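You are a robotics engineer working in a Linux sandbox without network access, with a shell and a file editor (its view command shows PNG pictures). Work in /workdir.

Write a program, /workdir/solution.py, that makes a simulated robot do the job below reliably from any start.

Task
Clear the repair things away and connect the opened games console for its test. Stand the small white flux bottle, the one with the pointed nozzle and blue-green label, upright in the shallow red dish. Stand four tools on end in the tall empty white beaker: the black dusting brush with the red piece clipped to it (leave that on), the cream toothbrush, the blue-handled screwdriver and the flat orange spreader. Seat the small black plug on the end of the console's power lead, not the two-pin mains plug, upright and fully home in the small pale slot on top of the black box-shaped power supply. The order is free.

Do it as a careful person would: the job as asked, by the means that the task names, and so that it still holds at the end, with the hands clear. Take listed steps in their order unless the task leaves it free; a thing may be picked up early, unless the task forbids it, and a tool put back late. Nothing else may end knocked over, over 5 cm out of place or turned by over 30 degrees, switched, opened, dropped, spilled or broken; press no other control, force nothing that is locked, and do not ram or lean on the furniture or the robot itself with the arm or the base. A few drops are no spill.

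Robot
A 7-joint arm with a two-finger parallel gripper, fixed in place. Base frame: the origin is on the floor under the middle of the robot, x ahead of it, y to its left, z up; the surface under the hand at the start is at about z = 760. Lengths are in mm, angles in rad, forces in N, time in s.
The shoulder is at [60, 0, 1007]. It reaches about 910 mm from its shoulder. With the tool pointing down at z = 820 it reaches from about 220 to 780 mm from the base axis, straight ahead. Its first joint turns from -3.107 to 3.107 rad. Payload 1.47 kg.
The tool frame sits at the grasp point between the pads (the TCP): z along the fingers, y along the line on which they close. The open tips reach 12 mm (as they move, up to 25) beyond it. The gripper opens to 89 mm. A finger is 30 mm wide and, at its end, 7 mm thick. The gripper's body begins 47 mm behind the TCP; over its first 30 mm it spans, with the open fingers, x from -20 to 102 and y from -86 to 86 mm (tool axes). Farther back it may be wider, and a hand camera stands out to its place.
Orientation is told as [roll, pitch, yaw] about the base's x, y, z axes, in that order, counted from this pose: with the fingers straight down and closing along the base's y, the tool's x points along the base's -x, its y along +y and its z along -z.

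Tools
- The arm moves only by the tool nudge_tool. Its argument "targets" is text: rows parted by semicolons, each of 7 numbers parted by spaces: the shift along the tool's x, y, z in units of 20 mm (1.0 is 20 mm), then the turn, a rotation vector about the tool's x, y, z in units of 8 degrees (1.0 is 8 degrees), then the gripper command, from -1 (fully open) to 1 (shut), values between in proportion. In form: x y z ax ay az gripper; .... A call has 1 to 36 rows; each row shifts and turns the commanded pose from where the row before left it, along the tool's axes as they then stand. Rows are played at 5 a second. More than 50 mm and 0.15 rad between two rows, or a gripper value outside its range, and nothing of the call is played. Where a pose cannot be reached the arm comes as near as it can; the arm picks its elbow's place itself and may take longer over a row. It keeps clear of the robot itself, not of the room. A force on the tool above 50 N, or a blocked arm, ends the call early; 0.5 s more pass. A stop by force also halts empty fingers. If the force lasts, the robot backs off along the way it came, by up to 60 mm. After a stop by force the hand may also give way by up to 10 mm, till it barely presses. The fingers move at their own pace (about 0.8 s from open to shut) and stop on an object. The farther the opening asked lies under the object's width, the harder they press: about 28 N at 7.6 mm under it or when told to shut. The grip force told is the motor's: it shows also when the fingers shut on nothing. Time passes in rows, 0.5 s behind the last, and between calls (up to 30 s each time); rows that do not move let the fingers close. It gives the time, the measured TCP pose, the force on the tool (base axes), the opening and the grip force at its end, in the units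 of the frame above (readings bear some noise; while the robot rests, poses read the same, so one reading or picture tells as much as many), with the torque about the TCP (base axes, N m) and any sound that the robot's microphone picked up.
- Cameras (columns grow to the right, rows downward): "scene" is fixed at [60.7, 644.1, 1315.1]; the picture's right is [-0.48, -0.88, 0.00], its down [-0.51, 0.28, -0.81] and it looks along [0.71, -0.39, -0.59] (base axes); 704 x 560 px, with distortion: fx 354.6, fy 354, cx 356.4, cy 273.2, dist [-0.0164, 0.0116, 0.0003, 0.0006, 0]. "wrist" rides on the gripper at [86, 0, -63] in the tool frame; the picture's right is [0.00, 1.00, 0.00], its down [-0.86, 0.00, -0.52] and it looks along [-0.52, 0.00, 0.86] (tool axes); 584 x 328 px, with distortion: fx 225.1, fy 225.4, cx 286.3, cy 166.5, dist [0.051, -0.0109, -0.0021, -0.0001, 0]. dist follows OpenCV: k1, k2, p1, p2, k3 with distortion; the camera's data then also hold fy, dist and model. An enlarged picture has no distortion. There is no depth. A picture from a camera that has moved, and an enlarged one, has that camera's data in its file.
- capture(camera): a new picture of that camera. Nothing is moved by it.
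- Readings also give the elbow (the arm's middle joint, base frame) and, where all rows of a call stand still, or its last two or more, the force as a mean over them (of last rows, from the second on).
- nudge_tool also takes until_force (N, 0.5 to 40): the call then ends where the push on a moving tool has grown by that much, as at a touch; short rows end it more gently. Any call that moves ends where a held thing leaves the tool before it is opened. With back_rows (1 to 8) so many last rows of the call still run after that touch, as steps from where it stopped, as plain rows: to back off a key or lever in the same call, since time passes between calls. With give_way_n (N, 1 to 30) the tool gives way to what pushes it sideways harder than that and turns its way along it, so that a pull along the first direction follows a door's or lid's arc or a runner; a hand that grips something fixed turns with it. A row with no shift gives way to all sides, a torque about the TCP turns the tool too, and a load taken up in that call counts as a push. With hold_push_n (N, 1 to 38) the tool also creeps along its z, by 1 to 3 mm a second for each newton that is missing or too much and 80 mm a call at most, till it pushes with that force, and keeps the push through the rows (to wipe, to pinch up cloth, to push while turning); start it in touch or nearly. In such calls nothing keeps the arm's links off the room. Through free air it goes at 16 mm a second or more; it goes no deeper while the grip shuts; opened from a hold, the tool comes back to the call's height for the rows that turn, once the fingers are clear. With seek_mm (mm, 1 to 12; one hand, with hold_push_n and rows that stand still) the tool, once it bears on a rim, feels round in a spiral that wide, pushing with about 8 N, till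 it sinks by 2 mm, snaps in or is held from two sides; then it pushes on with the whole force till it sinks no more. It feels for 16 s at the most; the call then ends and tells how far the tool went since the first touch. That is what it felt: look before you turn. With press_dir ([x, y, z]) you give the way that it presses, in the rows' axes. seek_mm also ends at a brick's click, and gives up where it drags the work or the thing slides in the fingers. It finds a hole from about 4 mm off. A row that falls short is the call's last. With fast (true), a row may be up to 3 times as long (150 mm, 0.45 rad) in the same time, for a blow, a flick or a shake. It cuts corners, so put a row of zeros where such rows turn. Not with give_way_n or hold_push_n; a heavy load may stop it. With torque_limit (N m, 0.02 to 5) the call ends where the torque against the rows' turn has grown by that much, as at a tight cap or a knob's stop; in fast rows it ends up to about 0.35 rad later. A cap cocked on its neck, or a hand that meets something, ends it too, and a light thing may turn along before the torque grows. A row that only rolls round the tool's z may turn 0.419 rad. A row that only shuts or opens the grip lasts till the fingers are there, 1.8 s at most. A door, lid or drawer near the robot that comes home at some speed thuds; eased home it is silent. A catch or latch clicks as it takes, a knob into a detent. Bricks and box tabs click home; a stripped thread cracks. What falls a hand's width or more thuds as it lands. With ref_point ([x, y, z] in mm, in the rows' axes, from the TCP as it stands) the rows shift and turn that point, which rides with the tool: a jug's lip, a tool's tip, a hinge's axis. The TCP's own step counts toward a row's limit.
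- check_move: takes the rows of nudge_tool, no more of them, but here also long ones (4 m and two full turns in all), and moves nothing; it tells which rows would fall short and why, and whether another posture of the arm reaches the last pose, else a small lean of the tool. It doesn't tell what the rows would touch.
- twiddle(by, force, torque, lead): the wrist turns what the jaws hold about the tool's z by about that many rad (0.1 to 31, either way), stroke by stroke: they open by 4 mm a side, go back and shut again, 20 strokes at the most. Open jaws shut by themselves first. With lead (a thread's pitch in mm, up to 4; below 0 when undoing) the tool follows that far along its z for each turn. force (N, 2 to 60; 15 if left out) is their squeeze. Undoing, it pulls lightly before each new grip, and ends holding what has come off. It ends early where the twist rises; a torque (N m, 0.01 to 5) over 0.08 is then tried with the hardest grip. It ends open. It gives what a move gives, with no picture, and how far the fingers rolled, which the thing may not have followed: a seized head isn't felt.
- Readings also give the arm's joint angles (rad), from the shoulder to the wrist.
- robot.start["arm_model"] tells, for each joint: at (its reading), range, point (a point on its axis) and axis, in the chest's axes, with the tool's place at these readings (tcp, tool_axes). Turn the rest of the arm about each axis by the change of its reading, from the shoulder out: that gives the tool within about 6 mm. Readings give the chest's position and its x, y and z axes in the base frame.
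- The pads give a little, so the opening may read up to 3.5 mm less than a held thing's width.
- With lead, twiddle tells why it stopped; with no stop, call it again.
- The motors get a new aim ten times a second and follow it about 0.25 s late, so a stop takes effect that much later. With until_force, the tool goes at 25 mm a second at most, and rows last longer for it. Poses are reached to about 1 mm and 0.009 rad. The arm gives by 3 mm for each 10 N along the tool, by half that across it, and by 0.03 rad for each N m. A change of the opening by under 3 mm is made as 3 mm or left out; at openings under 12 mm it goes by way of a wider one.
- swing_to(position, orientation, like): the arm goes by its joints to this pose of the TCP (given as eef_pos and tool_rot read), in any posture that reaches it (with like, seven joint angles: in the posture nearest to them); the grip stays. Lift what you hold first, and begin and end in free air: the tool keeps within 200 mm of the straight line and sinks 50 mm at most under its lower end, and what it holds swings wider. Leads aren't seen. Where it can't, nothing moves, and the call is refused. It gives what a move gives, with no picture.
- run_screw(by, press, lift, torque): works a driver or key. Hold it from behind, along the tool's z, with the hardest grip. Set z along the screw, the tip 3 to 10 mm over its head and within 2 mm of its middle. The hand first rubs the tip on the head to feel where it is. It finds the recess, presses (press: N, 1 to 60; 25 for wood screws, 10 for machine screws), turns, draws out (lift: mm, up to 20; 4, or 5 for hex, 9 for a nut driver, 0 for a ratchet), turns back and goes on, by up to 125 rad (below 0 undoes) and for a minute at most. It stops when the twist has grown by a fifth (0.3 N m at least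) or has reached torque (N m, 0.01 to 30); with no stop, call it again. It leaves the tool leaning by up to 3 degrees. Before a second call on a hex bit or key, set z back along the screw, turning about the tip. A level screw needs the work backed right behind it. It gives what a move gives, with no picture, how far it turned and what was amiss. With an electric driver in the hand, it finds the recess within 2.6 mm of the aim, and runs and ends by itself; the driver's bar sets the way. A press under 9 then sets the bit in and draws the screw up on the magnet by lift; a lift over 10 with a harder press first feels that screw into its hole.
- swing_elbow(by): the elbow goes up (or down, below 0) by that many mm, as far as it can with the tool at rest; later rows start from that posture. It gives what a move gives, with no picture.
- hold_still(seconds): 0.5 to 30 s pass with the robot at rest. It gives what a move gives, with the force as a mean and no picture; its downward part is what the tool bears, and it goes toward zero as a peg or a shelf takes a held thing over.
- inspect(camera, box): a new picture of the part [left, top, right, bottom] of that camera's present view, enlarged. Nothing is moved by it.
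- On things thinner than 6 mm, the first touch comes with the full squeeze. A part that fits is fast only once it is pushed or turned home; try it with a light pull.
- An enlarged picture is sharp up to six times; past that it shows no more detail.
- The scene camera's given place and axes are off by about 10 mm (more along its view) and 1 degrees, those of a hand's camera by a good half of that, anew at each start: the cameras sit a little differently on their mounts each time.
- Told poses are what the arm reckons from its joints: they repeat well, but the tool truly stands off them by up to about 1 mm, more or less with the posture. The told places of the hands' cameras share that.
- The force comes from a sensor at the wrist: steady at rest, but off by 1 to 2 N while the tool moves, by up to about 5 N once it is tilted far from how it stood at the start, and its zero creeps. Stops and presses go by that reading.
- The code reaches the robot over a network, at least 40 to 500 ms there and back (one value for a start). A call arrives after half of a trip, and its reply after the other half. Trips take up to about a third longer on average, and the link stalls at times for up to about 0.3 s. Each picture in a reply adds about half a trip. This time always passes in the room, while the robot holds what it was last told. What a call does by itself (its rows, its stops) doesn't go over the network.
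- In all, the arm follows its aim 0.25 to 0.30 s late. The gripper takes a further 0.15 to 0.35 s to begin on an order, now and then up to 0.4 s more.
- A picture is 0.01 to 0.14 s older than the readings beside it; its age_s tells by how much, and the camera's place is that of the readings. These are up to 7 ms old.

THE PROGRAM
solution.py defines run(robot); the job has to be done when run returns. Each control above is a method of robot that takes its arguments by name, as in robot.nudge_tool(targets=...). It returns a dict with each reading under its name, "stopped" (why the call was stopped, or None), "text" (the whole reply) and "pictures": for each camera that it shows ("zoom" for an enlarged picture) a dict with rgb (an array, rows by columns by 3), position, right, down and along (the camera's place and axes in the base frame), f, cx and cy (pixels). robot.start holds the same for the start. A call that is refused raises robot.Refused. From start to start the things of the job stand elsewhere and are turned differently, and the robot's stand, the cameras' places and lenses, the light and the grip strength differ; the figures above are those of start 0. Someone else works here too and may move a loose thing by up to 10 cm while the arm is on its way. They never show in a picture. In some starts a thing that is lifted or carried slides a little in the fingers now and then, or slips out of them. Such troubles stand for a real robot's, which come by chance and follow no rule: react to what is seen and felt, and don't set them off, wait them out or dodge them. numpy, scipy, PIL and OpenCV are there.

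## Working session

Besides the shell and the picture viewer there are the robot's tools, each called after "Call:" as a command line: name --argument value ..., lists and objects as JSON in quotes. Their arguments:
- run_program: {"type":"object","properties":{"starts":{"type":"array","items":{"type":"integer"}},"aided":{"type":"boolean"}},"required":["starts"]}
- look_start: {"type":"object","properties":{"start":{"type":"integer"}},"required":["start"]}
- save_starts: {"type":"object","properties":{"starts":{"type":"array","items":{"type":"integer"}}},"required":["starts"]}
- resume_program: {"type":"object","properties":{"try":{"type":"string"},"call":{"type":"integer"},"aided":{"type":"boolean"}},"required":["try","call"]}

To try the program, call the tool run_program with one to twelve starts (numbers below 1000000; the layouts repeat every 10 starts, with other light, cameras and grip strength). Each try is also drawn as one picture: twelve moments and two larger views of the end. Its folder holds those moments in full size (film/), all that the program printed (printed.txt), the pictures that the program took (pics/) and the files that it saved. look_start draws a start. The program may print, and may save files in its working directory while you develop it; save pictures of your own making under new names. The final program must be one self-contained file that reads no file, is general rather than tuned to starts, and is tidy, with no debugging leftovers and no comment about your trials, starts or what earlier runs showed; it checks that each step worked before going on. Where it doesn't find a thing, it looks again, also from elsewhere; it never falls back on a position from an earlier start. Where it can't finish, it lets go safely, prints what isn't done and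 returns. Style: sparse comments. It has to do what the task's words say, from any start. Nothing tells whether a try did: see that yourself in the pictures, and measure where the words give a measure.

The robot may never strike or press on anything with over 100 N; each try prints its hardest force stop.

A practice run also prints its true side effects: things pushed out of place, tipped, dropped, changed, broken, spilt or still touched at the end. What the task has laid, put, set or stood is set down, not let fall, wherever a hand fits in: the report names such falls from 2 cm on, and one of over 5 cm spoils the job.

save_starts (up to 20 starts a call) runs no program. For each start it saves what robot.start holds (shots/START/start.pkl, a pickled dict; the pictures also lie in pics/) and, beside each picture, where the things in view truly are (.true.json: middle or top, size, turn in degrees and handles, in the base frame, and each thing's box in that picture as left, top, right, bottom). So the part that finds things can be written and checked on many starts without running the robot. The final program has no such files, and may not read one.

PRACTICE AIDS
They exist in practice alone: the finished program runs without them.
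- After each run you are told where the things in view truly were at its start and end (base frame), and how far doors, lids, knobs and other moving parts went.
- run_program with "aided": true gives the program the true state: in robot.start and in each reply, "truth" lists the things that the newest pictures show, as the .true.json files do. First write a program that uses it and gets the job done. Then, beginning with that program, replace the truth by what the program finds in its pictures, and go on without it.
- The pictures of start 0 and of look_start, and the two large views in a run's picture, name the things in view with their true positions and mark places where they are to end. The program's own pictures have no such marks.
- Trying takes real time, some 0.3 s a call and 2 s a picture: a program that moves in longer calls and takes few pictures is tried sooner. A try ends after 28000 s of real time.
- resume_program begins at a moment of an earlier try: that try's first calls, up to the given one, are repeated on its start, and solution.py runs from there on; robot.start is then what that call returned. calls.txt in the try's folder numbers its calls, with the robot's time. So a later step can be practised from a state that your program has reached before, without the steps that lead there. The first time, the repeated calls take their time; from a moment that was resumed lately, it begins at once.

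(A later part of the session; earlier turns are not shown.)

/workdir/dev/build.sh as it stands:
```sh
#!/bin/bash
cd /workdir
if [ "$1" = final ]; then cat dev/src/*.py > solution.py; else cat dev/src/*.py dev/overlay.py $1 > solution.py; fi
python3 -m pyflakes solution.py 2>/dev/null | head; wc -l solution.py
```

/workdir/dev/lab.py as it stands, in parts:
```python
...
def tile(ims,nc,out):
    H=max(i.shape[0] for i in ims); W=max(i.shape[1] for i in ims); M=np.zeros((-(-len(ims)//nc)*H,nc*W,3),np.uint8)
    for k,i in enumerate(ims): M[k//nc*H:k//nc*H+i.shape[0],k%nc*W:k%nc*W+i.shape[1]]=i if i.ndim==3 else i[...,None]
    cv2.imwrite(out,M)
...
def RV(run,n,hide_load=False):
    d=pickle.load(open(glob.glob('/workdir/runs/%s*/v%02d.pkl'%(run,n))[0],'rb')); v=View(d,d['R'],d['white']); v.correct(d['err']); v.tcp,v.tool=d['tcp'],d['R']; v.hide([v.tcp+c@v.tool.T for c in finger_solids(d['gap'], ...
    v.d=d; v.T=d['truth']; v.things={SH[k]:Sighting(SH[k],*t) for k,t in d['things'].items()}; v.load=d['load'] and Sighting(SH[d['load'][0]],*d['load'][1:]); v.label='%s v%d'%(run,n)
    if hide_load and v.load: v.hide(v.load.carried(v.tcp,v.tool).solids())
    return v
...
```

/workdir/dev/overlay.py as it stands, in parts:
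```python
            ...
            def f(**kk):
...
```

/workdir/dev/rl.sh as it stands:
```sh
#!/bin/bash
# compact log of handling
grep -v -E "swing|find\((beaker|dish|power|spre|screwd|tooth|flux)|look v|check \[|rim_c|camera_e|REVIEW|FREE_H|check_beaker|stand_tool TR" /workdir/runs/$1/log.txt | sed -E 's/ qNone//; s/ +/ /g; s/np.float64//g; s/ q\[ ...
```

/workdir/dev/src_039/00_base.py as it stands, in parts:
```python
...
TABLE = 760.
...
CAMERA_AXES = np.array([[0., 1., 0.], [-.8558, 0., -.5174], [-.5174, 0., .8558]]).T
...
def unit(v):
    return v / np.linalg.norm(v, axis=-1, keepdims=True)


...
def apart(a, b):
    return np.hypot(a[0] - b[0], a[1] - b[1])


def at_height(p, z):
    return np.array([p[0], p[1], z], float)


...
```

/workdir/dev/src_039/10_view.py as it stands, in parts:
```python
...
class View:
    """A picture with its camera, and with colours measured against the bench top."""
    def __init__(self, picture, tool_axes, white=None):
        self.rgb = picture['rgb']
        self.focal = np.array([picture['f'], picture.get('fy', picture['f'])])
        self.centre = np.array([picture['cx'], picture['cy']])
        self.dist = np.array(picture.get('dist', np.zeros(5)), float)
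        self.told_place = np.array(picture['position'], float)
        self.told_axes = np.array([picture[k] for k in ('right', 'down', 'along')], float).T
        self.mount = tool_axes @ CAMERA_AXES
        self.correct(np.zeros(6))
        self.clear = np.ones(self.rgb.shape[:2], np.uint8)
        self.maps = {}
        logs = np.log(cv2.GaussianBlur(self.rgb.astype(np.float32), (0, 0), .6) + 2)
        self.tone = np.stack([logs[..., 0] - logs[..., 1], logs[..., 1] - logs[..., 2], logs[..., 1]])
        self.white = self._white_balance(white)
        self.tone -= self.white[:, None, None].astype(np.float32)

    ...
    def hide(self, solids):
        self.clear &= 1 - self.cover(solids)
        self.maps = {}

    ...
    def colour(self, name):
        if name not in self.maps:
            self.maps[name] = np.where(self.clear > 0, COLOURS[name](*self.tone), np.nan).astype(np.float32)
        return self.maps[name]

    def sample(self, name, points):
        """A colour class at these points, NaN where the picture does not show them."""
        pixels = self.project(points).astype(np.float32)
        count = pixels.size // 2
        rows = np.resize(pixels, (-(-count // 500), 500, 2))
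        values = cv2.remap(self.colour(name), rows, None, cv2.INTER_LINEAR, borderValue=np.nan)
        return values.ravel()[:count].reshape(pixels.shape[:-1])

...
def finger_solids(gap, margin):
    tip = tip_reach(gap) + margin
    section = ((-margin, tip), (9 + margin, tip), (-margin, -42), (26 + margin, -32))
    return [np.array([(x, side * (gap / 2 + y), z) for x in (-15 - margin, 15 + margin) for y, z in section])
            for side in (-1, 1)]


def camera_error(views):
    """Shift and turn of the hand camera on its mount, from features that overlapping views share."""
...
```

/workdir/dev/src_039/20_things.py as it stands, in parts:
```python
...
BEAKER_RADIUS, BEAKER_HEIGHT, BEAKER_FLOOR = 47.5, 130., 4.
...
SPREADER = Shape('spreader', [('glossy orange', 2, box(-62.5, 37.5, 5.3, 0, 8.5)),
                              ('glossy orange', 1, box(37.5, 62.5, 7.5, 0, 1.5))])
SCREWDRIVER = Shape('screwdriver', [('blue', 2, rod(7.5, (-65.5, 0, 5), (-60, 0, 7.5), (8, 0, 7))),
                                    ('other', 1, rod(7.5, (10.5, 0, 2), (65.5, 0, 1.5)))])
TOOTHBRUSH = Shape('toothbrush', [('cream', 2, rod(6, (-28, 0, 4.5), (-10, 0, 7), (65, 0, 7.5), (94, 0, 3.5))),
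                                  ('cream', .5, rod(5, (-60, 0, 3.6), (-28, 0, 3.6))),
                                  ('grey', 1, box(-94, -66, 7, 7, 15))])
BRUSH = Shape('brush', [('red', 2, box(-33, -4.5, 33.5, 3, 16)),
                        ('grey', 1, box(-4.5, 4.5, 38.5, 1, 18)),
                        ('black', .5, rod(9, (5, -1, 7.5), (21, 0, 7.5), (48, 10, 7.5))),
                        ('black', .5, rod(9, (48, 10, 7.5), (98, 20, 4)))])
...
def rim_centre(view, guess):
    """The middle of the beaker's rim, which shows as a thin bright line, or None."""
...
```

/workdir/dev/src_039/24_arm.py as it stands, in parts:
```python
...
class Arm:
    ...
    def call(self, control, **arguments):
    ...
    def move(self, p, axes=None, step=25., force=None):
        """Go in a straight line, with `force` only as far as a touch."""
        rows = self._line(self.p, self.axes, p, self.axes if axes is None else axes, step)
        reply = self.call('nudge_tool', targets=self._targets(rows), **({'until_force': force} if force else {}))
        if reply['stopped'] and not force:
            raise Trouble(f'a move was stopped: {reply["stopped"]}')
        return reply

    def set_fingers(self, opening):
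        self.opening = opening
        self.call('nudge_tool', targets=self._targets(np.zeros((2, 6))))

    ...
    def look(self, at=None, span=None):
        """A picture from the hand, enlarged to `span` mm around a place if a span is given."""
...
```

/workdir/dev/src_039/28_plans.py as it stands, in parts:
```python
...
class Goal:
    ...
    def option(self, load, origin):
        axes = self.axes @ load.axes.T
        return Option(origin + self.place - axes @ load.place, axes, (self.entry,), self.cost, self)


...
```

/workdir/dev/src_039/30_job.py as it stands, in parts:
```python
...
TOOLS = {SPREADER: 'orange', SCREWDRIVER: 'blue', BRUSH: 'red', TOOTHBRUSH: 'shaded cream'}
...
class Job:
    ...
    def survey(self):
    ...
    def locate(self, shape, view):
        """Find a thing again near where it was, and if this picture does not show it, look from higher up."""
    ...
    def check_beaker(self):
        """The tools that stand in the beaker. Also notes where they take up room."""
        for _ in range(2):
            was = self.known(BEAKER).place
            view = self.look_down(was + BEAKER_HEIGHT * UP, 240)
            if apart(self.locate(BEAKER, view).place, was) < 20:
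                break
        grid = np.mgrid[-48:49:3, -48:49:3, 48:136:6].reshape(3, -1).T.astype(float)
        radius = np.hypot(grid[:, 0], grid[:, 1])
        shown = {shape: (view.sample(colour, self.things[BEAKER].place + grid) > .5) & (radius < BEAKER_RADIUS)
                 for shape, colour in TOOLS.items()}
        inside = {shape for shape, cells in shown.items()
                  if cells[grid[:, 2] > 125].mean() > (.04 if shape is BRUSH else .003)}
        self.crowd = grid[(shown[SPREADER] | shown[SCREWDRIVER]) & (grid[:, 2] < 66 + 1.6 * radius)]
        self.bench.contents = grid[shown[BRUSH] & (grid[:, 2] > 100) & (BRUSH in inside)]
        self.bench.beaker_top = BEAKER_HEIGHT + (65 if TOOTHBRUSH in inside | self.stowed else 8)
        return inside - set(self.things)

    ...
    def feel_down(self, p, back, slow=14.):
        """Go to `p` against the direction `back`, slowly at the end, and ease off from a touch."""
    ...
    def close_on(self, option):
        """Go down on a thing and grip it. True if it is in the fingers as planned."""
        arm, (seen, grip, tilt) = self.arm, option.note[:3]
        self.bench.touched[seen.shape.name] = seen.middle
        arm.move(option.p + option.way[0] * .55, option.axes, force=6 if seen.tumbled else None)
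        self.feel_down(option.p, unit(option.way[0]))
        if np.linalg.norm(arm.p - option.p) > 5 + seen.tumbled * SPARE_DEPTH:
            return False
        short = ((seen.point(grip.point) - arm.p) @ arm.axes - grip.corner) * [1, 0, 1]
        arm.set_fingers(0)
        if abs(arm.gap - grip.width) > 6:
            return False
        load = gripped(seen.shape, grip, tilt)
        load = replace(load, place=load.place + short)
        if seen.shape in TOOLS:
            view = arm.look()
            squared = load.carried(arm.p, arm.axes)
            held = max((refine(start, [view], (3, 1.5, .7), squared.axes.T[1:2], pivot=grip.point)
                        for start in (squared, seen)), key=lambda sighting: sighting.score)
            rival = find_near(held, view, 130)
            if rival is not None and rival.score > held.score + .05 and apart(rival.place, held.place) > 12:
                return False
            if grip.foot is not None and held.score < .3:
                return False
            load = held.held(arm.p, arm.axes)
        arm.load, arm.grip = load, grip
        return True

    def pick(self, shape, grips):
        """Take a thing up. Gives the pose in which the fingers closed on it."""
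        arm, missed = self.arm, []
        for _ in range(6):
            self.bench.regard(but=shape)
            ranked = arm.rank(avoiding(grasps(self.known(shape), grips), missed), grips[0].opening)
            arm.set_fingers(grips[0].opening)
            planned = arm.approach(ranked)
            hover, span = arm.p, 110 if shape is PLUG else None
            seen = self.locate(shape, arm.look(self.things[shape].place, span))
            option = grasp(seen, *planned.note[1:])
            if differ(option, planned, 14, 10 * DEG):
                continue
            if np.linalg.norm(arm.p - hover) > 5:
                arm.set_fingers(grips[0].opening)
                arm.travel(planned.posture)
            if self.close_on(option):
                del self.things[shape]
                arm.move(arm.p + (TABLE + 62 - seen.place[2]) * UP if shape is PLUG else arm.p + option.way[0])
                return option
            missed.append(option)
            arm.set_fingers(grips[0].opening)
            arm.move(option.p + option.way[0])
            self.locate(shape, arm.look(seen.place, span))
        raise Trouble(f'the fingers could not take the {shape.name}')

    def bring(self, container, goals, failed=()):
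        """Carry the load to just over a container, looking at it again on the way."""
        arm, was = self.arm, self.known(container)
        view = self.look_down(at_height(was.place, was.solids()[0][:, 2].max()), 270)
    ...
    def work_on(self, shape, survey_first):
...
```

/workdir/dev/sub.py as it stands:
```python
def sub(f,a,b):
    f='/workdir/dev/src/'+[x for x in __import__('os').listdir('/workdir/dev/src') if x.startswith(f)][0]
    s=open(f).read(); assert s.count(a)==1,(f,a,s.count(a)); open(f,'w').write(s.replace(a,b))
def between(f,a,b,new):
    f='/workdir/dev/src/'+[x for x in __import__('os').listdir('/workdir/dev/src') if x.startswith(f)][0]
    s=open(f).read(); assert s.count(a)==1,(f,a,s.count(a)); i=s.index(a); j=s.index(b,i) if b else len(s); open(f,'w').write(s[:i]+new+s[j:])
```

```bash
cd /workdir && python3 - <<'EOF'
import cv2,numpy as np,json
d='runs/039_start76/'
ims=[]
for n in ('031','038','043','050'):
    im=cv2.imread(d+'pics/%s_wrist.png'%n); j=json.load(open(d+'pics/%s_wrist.json'%n)); print(n,j['position'],j['along']); cv2.putText(im,n,(4,16),0,.6,(0,255,255),2); ims.append(im)
F=[cv2.imread(d+'film/'+f) for f in ('01_25s.png','02_57s.png','03_79s.png','04_104s.png')]
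print(F[0].shape); h,w=F[0].shape[:2]
F=[cv2.resize(f[0:int(h*.52),int(w*.35):int(w*.72)],(292,328),interpolation=cv2.INTER_CUBIC) for f in F]
cv2.imwrite('v/m.png',np.vstack([np.hstack(ims[:2]),np.hstack(ims[2:]),np.hstack(F)]))
EOF
```

```text
031 [396.0, 147.0, 1000.2] [0.0439, 0.1115, -0.9928]
038 [398.5, 149.0, 999.1] [0.0444, 0.0712, -0.9965]
043 [404.5, 169.1, 1000.3] [-0.003, -0.0201, -0.9998]
050 [404.3, 167.1, 1001.0] [-0.0049, -0.0201, -0.9998]
(400, 640, 3)
```

View /workdir/v/m.png

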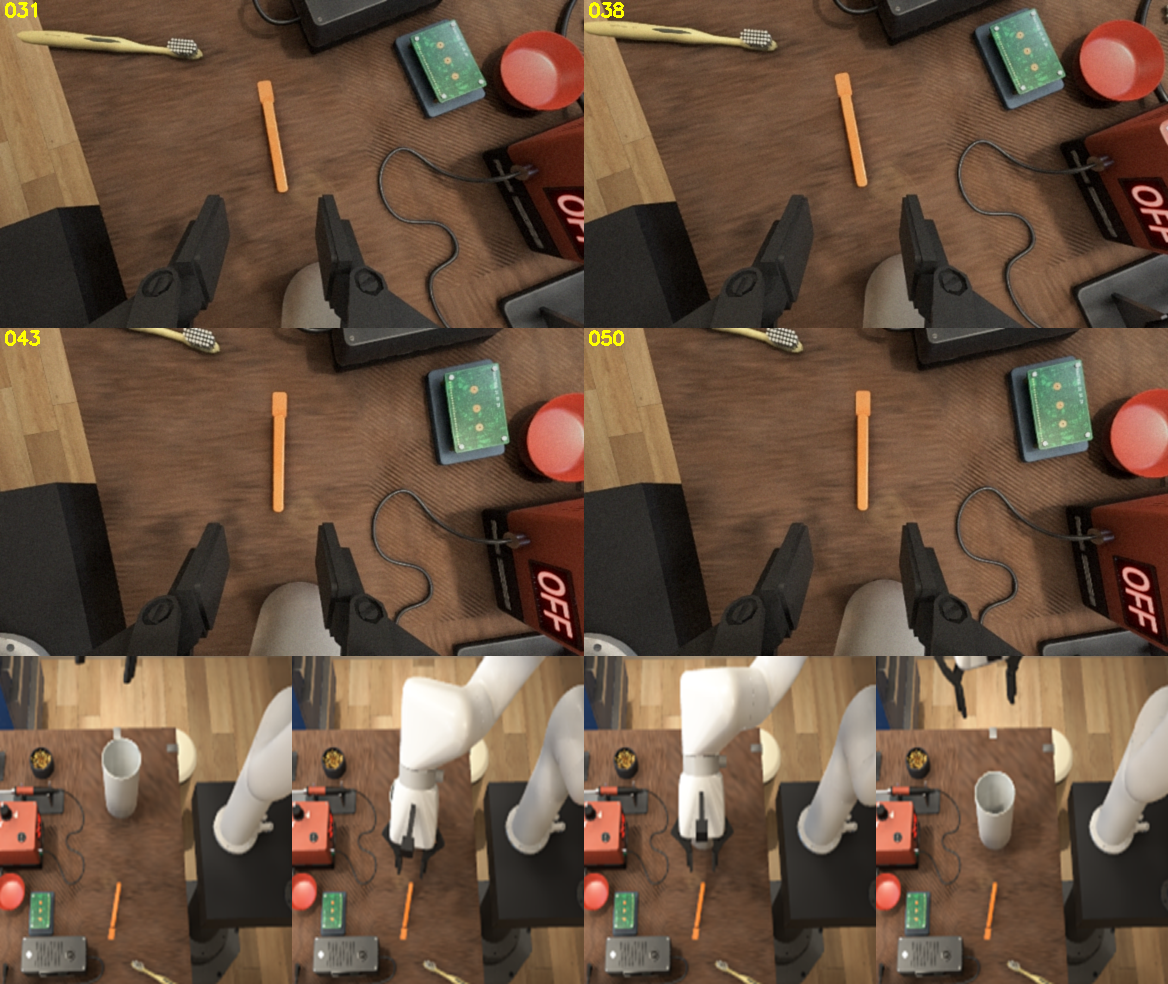

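```bash
cd /workdir && cat > dev/x_beaker.py <<'EOF'
_FROM = '040_start76'
_run1 = run
def run(robot):
    # Replays the stale survey of a run in which the beaker was moved afterwards.
    first = _pk.load(open('/workdir/runs/%s/start.pkl' % _FROM, 'rb'))
    robot.start = dict(first)
    job = Job(robot); arm = job.arm; arm.call('hold_still', seconds=.5)
    V = []
    for n in range(1, 8):
        d = _pk.load(open('/workdir/runs/%s/v%02d.pkl' % (_FROM, n), 'rb')); v = View(d, d['R'], None); v.hide([d['tcp'] + c @ d['R'].T for c in finger_solids(d['gap'], 4)]); V.append(v)
    arm.mount_error = camera_error(V); arm.white = np.median([v.white for v in V], 0)
    real = job.look_over; job.look_over = lambda: V; job.survey(); job.look_over = real; job.surveys = 1
    job.work_on(SPREADER, False)
    print(job.done == {SPREADER})
EOF
dev/build.sh dev/x_beaker.py
```

```text
1687 solution.py
```

Call:
resume_program --try "039_start76" --call 26 --aided true

```text
start 76: the program ran to its end; ended at 212 s after 118 calls; force stops 1, the hardest at 56 N; side effects: none; picture: runs/041_start76/film.png
truly, at the start (base frame, mm): flux bottle middle [375.0, 545.0, 803.0], turned 111.0 degrees; screw dish top [690.0, 160.0, 764.0], turned -90.0 degrees; dusting brush middle [818.0, 291.0, 769.0], turned -81.0 degrees; water beaker middle [390.0, -61.0, 825.0], turned 47.0 degrees; toothbrush middle [285.0, 356.0, 767.0], turned 155.0 degrees; torx screwdriver middle [335.0, 715.0, 767.0], turned 142.0 degrees; paste spreader middle [411.0, 202.0, 764.0], turned 79.0 degrees; console lead plug middle [688.0, 327.0, 771.0], turned -89.0 degrees; console power supply middle [560.0, 305.0, 784.0], turned 180.0 degrees; flux bottle nozzle cap middle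 [375.0, 545.0, 857.0], turned 111.0 degrees; alcohol bottle cap middle [524.0, 522.0, 924.0], turned -89.0 degrees; 12 V key middle [520.0, 308.0, 810.0], slid to -0.0 (shut 0.0, open 2.0); isopropyl alcohol bottle middle [524.0, 522.0, 844.0], turned -89.0 degrees
truly, at the end (base frame, mm): flux bottle middle [375.0, 545.0, 803.0], turned 111.0 degrees; screw dish top [690.0, 160.0, 764.0], turned -90.0 degrees; dusting brush middle [818.0, 291.0, 769.0], turned -81.0 degrees; water beaker middle [406.0, 17.0, 825.0], turned 48.0 degrees; toothbrush middle [285.0, 356.0, 767.0], turned 155.0 degrees; torx screwdriver middle [335.0, 715.0, 767.0], turned 142.0 degrees; paste spreader middle [400.0, -5.0, 826.0], turned -136.0 degrees; console lead plug middle [688.0, 327.0, 771.0], turned -89.0 degrees; console power supply middle [560.0, 305.0, 784.0], turned 180.0 degrees; soldering iron lead middle [530.0, 44.0, 769.0]; soldering station power key middle [640.0, 78.0, 846.0], slid to -0.0 (shut 0.0, open 2.0); soldering iron middle [657.0, -65.0, 800.0], turned 0.0 degrees; temperature dial middle [682.0, 26.0, 853.0], turned to -120.0 degrees (shut -120.0, open 120.0); brass wool middle [620.0, -160.0, 782.0], slid to -0.0 (shut 0.0, open 12.0); soldering station middle [670.0, 50.0, 802.0], turned -90.0 degrees; soldering iron stand middle [650.0, -65.0, 783.0], turned -90.0 degrees
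truly, parts that move: 12 V key slides from 0 (shut) to 2 (open) mm: -0 at the start, -0 to -0 on the way, -0 at the end; resistor box lid turns from 0 (shut) to 105 (open) degrees: -0 at the start, -0 to -0 on the way, -0 at the end; cooling fan rotor turns from 0 (shut) to 360 (open) degrees: -0 at the start, -0 to -0 on the way, -0 at the end; soldering station power key slides from 0 (shut) to 2 (open) mm: -0 at the start, -0 to -0 on the way, -0 at the end; temperature dial turns from -120 (shut) to 120 (open) degrees: -120 at the start, -120 to -120 on the way, -120 at the end; fume extractor key slides from 0 (shut) to 2 (open) mm: -0 at the start, -0 to -0 on the way, -0 at the end; brass wool slides from 0 (shut) to 12 (open) mm: -0 at the start, -0 to -0 on the way, -0 at the end
Trouble: the fingers could not take the spreader.
True
```

```bash
cd /workdir && dev/rl.sh 041_start76 180 | sed -n 3,34p; grep -h "STOP" runs/0[23]*/log.txt | grep -o "F\[[^]]*\]" | tr -d 'F[]' | awk '{print int(sqrt($1*$1+$2*$2+$3*$3)/5)*5}' | sort -n | uniq -c
```

```text
 find(brush [7]) -> brush@[785.8 287.2 760. ] yaw 10 pitch -0 sc 0.66 TRUE [818, 291, 769] yaw -81.0 tilt 0 z [760, 779]
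STAND_TOOL spreader (#1)
 brush_side() -> 3.665191429188092
 direct/turning [(0.7), (0.1)]
PICK spreader (#1)
 #2 t54 nudge [385.8 119.3 897.3] F[ 0.1 -1. 0.9] gap 48.1
 chose opt [399.7 153.1 790.4] z[ 0.22 0.57 -0.79] cost 0.7 grip[-50. 0. 1.5] face 0.0 dir 0.0 (38, -10, 0) of 95 no. 0
 #6 t57 nudge [394.2 132.2 855.8] F[-4.7 -2.8 17.8] gap 48.1
 #7 t58 nudge!3.5 [394.6 132.5 855.4] F[-0.2 0. 4. ] gap 48.1 STOP 
 #8 t58 nudge [394.7 131.6 856.3] F[ 0. -0.2 1.7] gap 48.1
 close_on(opt [400.1 152.1 790.4] z[ 0.22 0.57 -0.79] cost 0.7 grip[-50. 0. 1.5] face 0.0 dir 0.0 (38, -10, 0)) -> False
 #9 t60 nudge [394.8 131.6 856.6] F[ 0. -0.7 0.9] gap 48.1
 #10 t61 nudge [387. 118.1 897.9] F[ 0.3 -0.8 0.6] gap 48.1
 #12 t62 nudge [387.1 118.1 897.6] F[ 0.2 -0.9 0.5] gap 48.1
 chose opt [401.9 157.1 790.6] z[ 0.1 0.49 -0.87] cost 1.0 grip[-50. 0. 1.5] face 0.0 dir 0.0 (30, 0, 0) of 94 no. 0
 #16 t65 nudge [397.8 139.7 852.1] F[ 0. -0.9 1. ] gap 48.1
 #17 t66 nudge!3.5 [398.7 141.3 847. ] F[-0.4 -0.9 1.1] gap 48.1 STOP 
 #18 t67 nudge [398.8 141.1 848. ] F[ 0. -0.9 0.8] gap 48.1
 close_on(opt [401.6 155.7 790.6] z[ 0.09 0.49 -0.87] cost 1.0 grip[-50. 0. 1.5] face 0.0 dir 0.0 (30, 0, 0)) -> False
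 #19 t68 nudge [398.8 141.2 848. ] F[ 0.1 -1. 0.8] gap 48.1
 #20 t69 nudge [395.6 125.9 903.5] F[-0.1 -0.8 0.6] gap 48.1
 #22 t71 nudge [395.4 126. 903.1] F[ 0. -0.9 0.4] gap 48.1
 chose opt [399.6 151.1 790.4] z[ 0.22 0.57 -0.79] cost 1.8 grip[-50. 0. 1.5] face 0.0 dir 0.0 (38, -10, 0) of 95 no. 0
 #26 t74 nudge [395.8 133. 855.1] F[-5.2 -3.1 18.4] gap 48.1
 #27 t75 nudge!3.5 [397. 133.4 854.2] F[-1.8 0. 5. ] gap 48.1 STOP 
 #28 t76 nudge [396.1 132.6 855.4] F[0.1 0.1 2.4] gap 48.1
 close_on(opt [400.7 153. 790.4] z[ 0.22 0.57 -0.79] cost 0.7 grip[-50. 0. 1.5] face 0.0 dir 0.0 (38, -10, 0)) -> False
 #29 t77 nudge [396. 132.5 855.4] F[-0.1 -0.7 1.7] gap 48.1
 #30 t78 nudge [387.8 118.4 897.8] F[ 0.2 -0.9 0.5] gap 48.1
 #32 t79 nudge [387.6 118.3 897.7] F[ 0.1 -0.9 0.6] gap 48.1
 chose opt [397.7 149.7 789.8] z[ 0.36 0.61 -0.71] cost 1.7 grip[-50. 0. 1.5] face 0.0 dir 0.0 (45, -20, 0) of 94 no. 0
 #36 t82 nudge [393.2 132.8 866.7] F[-9.9 7.1 43.7] gap 48.1
    184 0
```

```bash
cd /workdir && cat > /tmp/e.py <<'EOF'
exec(open('/workdir/dev/sub.py').read())
sub('30','''        arm.move(option.p + option.way[0] * .55, option.axes, force=6 if seen.tumbled else None)
        self.feel_down(option.p, unit(option.way[0]))
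''','''        if not arm.move(option.p + option.way[0] * .55, option.axes, step=5, force=4.5)['stopped']:
            self.feel_down(option.p, unit(option.way[0]))
''')
sub('30','''            missed.append(option)
            arm.set_fingers(grips[0].opening)
            arm.move(option.p + option.way[0])
            self.locate(shape, arm.look(seen.place, span))
''','''            missed.append(option)
            something_in_the_way = np.linalg.norm(arm.p - option.p) > 30
            arm.set_fingers(grips[0].opening)
            arm.move(option.p + option.way[0])
            if something_in_the_way:
                self.survey()
            else:
                self.locate(shape, arm.look(seen.place, span))
''')
EOF
python3 /tmp/e.py && dev/build.sh dev/x_beaker.py; grep -E "check_beaker|SURVEY|IN tooth" runs/040_start7*/log.txt | cut -c1-150
```

```text
1691 solution.py
runs/040_start74/log.txt:SURVEY  (#0)
runs/040_start74/log.txt:  check_beaker() -> [spreader]  [0.2s]
runs/040_start74/log.txt:  check_beaker() -> [spreader, screwdriver]  [0.2s]
runs/040_start74/log.txt:  check_beaker() -> [spreader, brush, screwdriver]  [0.2s]
runs/040_start74/log.txt:  check_beaker() -> [spreader, brush, toothbrush, screwdriver]  [0.1s]
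runs/040_start74/log.txt:    IN toothbrush r 40 dir 135 yaw -38.0 tilt 97 z [763.0, 952.0]
runs/040_start75/log.txt:SURVEY  (#0)
runs/040_start75/log.txt:  check_beaker() -> [spreader]  [0.2s]
runs/040_start75/log.txt:  check_beaker() -> [spreader, screwdriver]  [0.2s]
runs/040_start75/log.txt:  check_beaker() -> [spreader, brush, screwdriver]  [0.2s]
runs/040_start75/log.txt:SURVEY  (#157)
runs/040_start75/log.txt:  check_beaker() -> [spreader, brush, toothbrush, screwdriver]  [0.2s]
runs/040_start75/log.txt:    IN toothbrush r 29 dir -88 yaw 115.0 tilt 111 z [760.0, 942.0]
runs/040_start76/log.txt:SURVEY  (#0)
runs/040_start76/log.txt:  check_beaker() -> [spreader]  [0.2s]
runs/040_start76/log.txt:  check_beaker() -> [spreader, screwdriver]  [0.2s]
runs/040_start76/log.txt:  check_beaker() -> [spreader, brush, screwdriver]  [0.2s]
runs/040_start76/log.txt:  check_beaker() -> [spreader, brush, toothbrush, screwdriver]  [0.1s]
runs/040_start76/log.txt:    IN toothbrush r 36 dir 46 yaw -100.0 tilt 104 z [762.0, 950.0]
```

Call:
resume_program --try "039_start76" --call 26 --aided true

```text
start 76: the program ran to its end; ended at 158 s after 59 calls; force stops 0; side effects: none; picture: runs/042_start76/film.png
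truly, at the start (base frame, mm): flux bottle middle [375.0, 545.0, 803.0], turned 111.0 degrees; screw dish top [690.0, 160.0, 764.0], turned -90.0 degrees; dusting brush middle [818.0, 291.0, 769.0], turned -81.0 degrees; water beaker middle [390.0, -61.0, 825.0], turned 47.0 degrees; toothbrush middle [285.0, 356.0, 767.0], turned 155.0 degrees; torx screwdriver middle [335.0, 715.0, 767.0], turned 142.0 degrees; paste spreader middle [411.0, 202.0, 764.0], turned 79.0 degrees; console lead plug middle [688.0, 327.0, 771.0], turned -89.0 degrees; console power supply middle [560.0, 305.0, 784.0], turned 180.0 degrees; flux bottle nozzle cap middle [375.0, 545.0, 857.0], turned 111.0 degrees; alcohol bottle cap middle [524.0, 522.0, 924.0], turned -89.0 degrees; 12 V key middle [520.0, 308.0, 810.0], slid to -0.0 (shut 0.0, open 2.0); isopropyl alcohol bottle middle [524.0, 522.0, 844.0], turned -89.0 degrees
truly, at the end (base frame, mm): flux bottle middle [375.0, 545.0, 803.0], turned 111.0 degrees; screw dish top [690.0, 160.0, 764.0], turned -90.0 degrees; dusting brush middle [818.0, 291.0, 769.0], turned -81.0 degrees; water beaker middle [399.0, 21.0, 825.0], turned 46.0 degrees; toothbrush middle [285.0, 356.0, 767.0], turned 155.0 degrees; torx screwdriver middle [335.0, 715.0, 767.0], turned 142.0 degrees; paste spreader middle [375.0, 25.0, 826.0], turned -170.0 degrees; console lead plug middle [688.0, 327.0, 771.0], turned -89.0 degrees; console power supply middle [560.0, 305.0, 784.0], turned 180.0 degrees; soldering iron lead middle [530.0, 44.0, 769.0]; soldering station power key middle [640.0, 78.0, 846.0], slid to -0.0 (shut 0.0, open 2.0); soldering iron middle [657.0, -65.0, 800.0], turned 0.0 degrees; temperature dial middle [682.0, 26.0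, 853.0], turned to -120.0 degrees (shut -120.0, open 120.0); brass wool middle [620.0, -160.0, 782.0], slid to -0.0 (shut 0.0, open 12.0); soldering station middle [670.0, 50.0, 802.0], turned -90.0 degrees; brass wool tip cleaner middle [620.0, -160.0, 774.0], turned -90.0 degrees
truly, parts that move: 12 V key slides from 0 (shut) to 2 (open) mm: -0 at the start, -0 to -0 on the way, -0 at the end; soldering station power key slides from 0 (shut) to 2 (open) mm: -0 at the start, -0 to -0 on the way, -0 at the end; temperature dial turns from -120 (shut) to 120 (open) degrees: -120 at the start, -120 to -120 on the way, -120 at the end; cooling fan rotor turns from 0 (shut) to 360 (open) degrees: -0 at the start, -0 to -0 on the way, -0 at the end; fume extractor key slides from 0 (shut) to 2 (open) mm: -0 at the start, -0 to -0 on the way, -0 at the end; brass wool slides from 0 (shut) to 12 (open) mm: -0 at the start, -0 to -0 on the way, -0 at the end
True
```

```bash
cd /workdir && dev/rl.sh 042_start76 180 | sed -n 6,30p; cat > dev/t34.py <<'EOF'
exec(open('/workdir/dev/lab.py').read())
import json
def PV(f,white=None):
    j=json.load(open(f[:-3]+'json')); j['rgb']=cv2.imread(f)[...,::-1].copy(); ax=np.array([j[k] for k in ('right','down','along')]).T
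    return View(j,ax@CAMERA_AXES.T,white)
ims=[]
for run,c in (('039_start74',(371,43)),('039_start76',(401,17)),('039_start75',(338,-95))):
    W=sorted(glob.glob('/workdir/runs/%s/pics/*_wrist.png'%run)); white=np.median([PV(f).white for f in W[1:8]],0)
    v=PV(W[-2 if '75' in run else -9],white); rim=rim_centre(v,np.array([*c,890.])); place=at_height(rim,TABLE)
    grid = np.mgrid[-48:49:3, -48:49:3, 48:136:6].reshape(3, -1).T.astype(float); radius = np.hypot(grid[:, 0], grid[:, 1])
    print(run,rim,{s.name:round(float(((v.sample(col,place+grid)>.5)&(radius<BEAKER_RADIUS))[grid[:,2]>125].mean()),4) for s,col in TOOLS.items()})
    ims+= [cv2.resize(v.rgb[60:220,212:372,::-1],None,fx=2,fy=2),cv2.resize((np.nan_to_num(v.colour('shaded cream'))[60:220,212:372]*255).astype(np.uint8),None,fx=2,fy=2)]
tile(ims,6,'/workdir/v/m.png')
EOF
python3 dev/t34.py; tail -32 runs/039_start74/calls.txt | tr '\n' ';'
```

```text
 direct/turning [(0.7), (0.1)]
PICK spreader (#1)
 #2 t54 nudge [385.6 119.3 897.4] F[ 0.1 -1.1 0.9] gap 48.1
 chose opt [399.7 153.1 790.4] z[ 0.22 0.57 -0.79] cost 0.7 grip[-50. 0. 1.5] face 0.0 dir 0.0 (38, -10, 0) of 95 no. 0
 #6 t58 nudge!4.5 [392.2 130.2 859.6] F[-0.3 -0.9 1.5] gap 48.1 STOP 
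 close_on(opt [400.4 152.1 790.4] z[ 0.22 0.57 -0.79] cost 0.7 grip[-50. 0. 1.5] face 0.0 dir 0.0 (38, -10, 0)) -> False
 #7 t59 nudge [392.1 130.2 859.7] F[-0.1 -0.7 1.6] gap 48.1
 #8 t60 nudge [386. 118.3 897.3] F[ 0. -0.9 0.6] gap 48.1
SURVEY (#8)
 #9 t61 nudge [386.9 118.4 897.7] F[ 0.2 -0.8 0.7] gap 88.8
 find(brush [7]) -> brush@[786.8 286.5 760. ] yaw 11 pitch -0 sc 0.62 TRUE [818, 291, 769] yaw -81.0 tilt 0 z [760, 779]
SEARCH spreader [412.3 204.7 764.2]
 tumbles(spreader [7]) -> [8]spreader@[410.1 206. 760.5] yaw 78 pitch 0 sc 0.74 TUMBLED mid [411.1 206.2 764.7] tilt 0 TRUE [411, 202, 764] yaw 79.0 tilt 0 z [760, 769]
 search -> spreader@[410.2 205.5 760. ] yaw 78 pitch -0 sc 0.74 TRUE [411, 202, 764] yaw 79.0 tilt 0 z [760, 769]
 #31 t104 nudge [ 445.7 -223. 1072.9] F[0.1 0.1 0. ] gap 48.1
 chose opt [416.7 236.4 790.4] z[-0.13 -0.6 -0.79] cost 3.4 grip[28. 0. 1.5] face 0.0 dir 180 (38, 0, 0) of 38 no. 0
 #36 t113 nudge!4.5 [421. 255.6 849.6] F[ 0.5 0.6 -1.1] gap 47.7
 #37 t117 nudge!3.5 [417.6 241.4 803.4] F[ 0.8 0.5 -1. ] gap 47.7
 #38 t119 nudge!2.5 [417.6 235.9 790.5] F[ 0.5 0.6 -0.9] gap 47.7
 #39 t121 nudge [417.5 236. 790.5] F[ 0.5 0.6 -0.9] gap 11.1
 close_on(opt [416.9 236.2 790.4] z[-0.12 -0.6 -0.79] cost 3.0 grip[28. 0. 1.5] face 0.0 dir 180 (38, 0, 0)) -> True
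 #41 t123 nudge [423.6 271.8 898. ] F[ 0.8 0.6 -1.3] gap 11.1
 pick(spreader) -> opt [416.9 236.2 790.4] z[-0.12 -0.6 -0.79] cost 3.0 grip[28. 0. 1.5] face 0.0 dir 180 (38, 0, 0) TRUE [418, 238, 872] yaw 79.0 tilt 0 z [868, 877]
BRING beaker (#41)
 HAND v11 spreader true-est (thing axes) [-3.5 -0.1 -0.1] tilt true 13 est 13
039_start74 [369.33  44.33 890.  ] {'spreader': 0.0087, 'screwdriver': 0.0344, 'brush': 0.174, 'toothbrush': 0.0028}
039_start76 [396.25  27.   890.  ] {'spreader': 0.0018, 'screwdriver': 0.0303, 'brush': 0.1547, 'toothbrush': 0.0028}
039_start75 [340.  -90.5 890. ] {'spreader': 0.0041, 'screwdriver': 0.028, 'brush': 0.1713, 'toothbrush': 0.0069}
197 316.7 s nudge_tool;198 318.5 s nudge_tool;199 320.1 s swing_to;200 321.6 s swing_to;201 321.7 s capture;202 322.8 s nudge_tool;203 324.6 s swing_to;204 326.4 s swing_to;205 326.5 s capture;206 328.4 s swing_to;207 330.2 s swing_to;208 330.3 s capture;209 332.9 s swing_to;210 335.2 s swing_to;211 335.2 s capture;212 337.3 s swing_to;213 339.3 s swing_to;214 339.4 s capture;215 341.7 s swing_to;216 344.2 s swing_to;217 344.3 s capture;218 345.9 s swing_to;219 347.2 s swing_to;220 347.3 s capture;221 349.0 s swing_to;222 350.6 s swing_to;223 350.7 s capture;224 354.9 s swing_to;225 356.4 s swing_to;226 356.5 s inspect;227 357.9 s swing_to;228 358.0 s capture;
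```

```bash
cd /workdir && cat > dev/t35.py <<'EOF'
exec(open('/workdir/dev/lab.py').read())
import re
grid = np.mgrid[-48:49:3, -48:49:3, 48:136:6].reshape(3, -1).T.astype(float); radius = np.hypot(grid[:, 0], grid[:, 1])
NM={SPREADER:'paste spreader',SCREWDRIVER:'torx screwdriver',BRUSH:'dusting brush',TOOTHBRUSH:'toothbrush'}
res={(s.name,k):[] for s in TOOLS for k in (0,1)}
for d in sorted(glob.glob('/workdir/runs/0[234]*/log.txt')):
    run=d.split('/')[-2]; last=None; rim=None; L=open(d).read().splitlines()
    for i,l in enumerate(L):
        m=re.match(r'\s+look v(\d+)',l)
        if m: last=int(m.group(1))
        m=re.match(r'\s+rim_centre.*-> \[([^\]]*)\]',l)
        if m: rim=np.array(m.group(1).split(),float)
        m=re.match(r'\s+check_beaker\(\) -> \[([^\]]*)\]',l)
        if m and rim is not None:
            try: v=RV(run,last)
            except Exception: continue
            if not v.T: continue
            for s,col in TOOLS.items():
                t=v.T.get(NM[s]); b=v.T.get('water beaker')
                if not t or not b: continue
                inside=(apart(t['centre'],b['centre'])<48 and t['centre'][2]>790) or s.name in m.group(1).split(', ')
                x=((v.sample(col,at_height(rim,TABLE)+grid)>.5)&(radius<BEAKER_RADIUS))[grid[:,2]>125].mean()
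                res[s.name,int(inside)].append(x)
for k,x in res.items():
    x=np.sort(x); print(k,len(x),np.round((x[:6] if k[1] else x[-8:])*1000,1))
EOF
python3 dev/t35.py
```

```text
('spreader', 0) 55 [0. 0. 0. 0. 0. 0. 0. 0.]
('spreader', 1) 88 [3.7 3.7 5.5 5.5 6.9 6.9]
('screwdriver', 0) 84 [0. 0. 0. 0. 0. 0. 0. 0.]
('screwdriver', 1) 59 [17.4 19.7 21.6 21.6 22.5 22.5]
('brush', 0) 99 [2.8 2.8 2.8 2.8 3.2 3.2 3.7 4.6]
('brush', 1) 44 [133.6 141.  143.7 151.5 154.7 156.1]
('toothbrush', 0) 124 [0.5 0.9 0.9 0.9 0.9 0.9 0.9 1.4]
('toothbrush', 1) 19 [ 2.8  6.   9.2 11.5 13.3 15.2]
```

```bash
cd /workdir && cat > /tmp/e.py <<'EOF'
exec(open('/workdir/dev/sub.py').read())
sub('30','else .003)','else .002)')
EOF
python3 /tmp/e.py && dev/build.sh
```

```text
1677 solution.py
```

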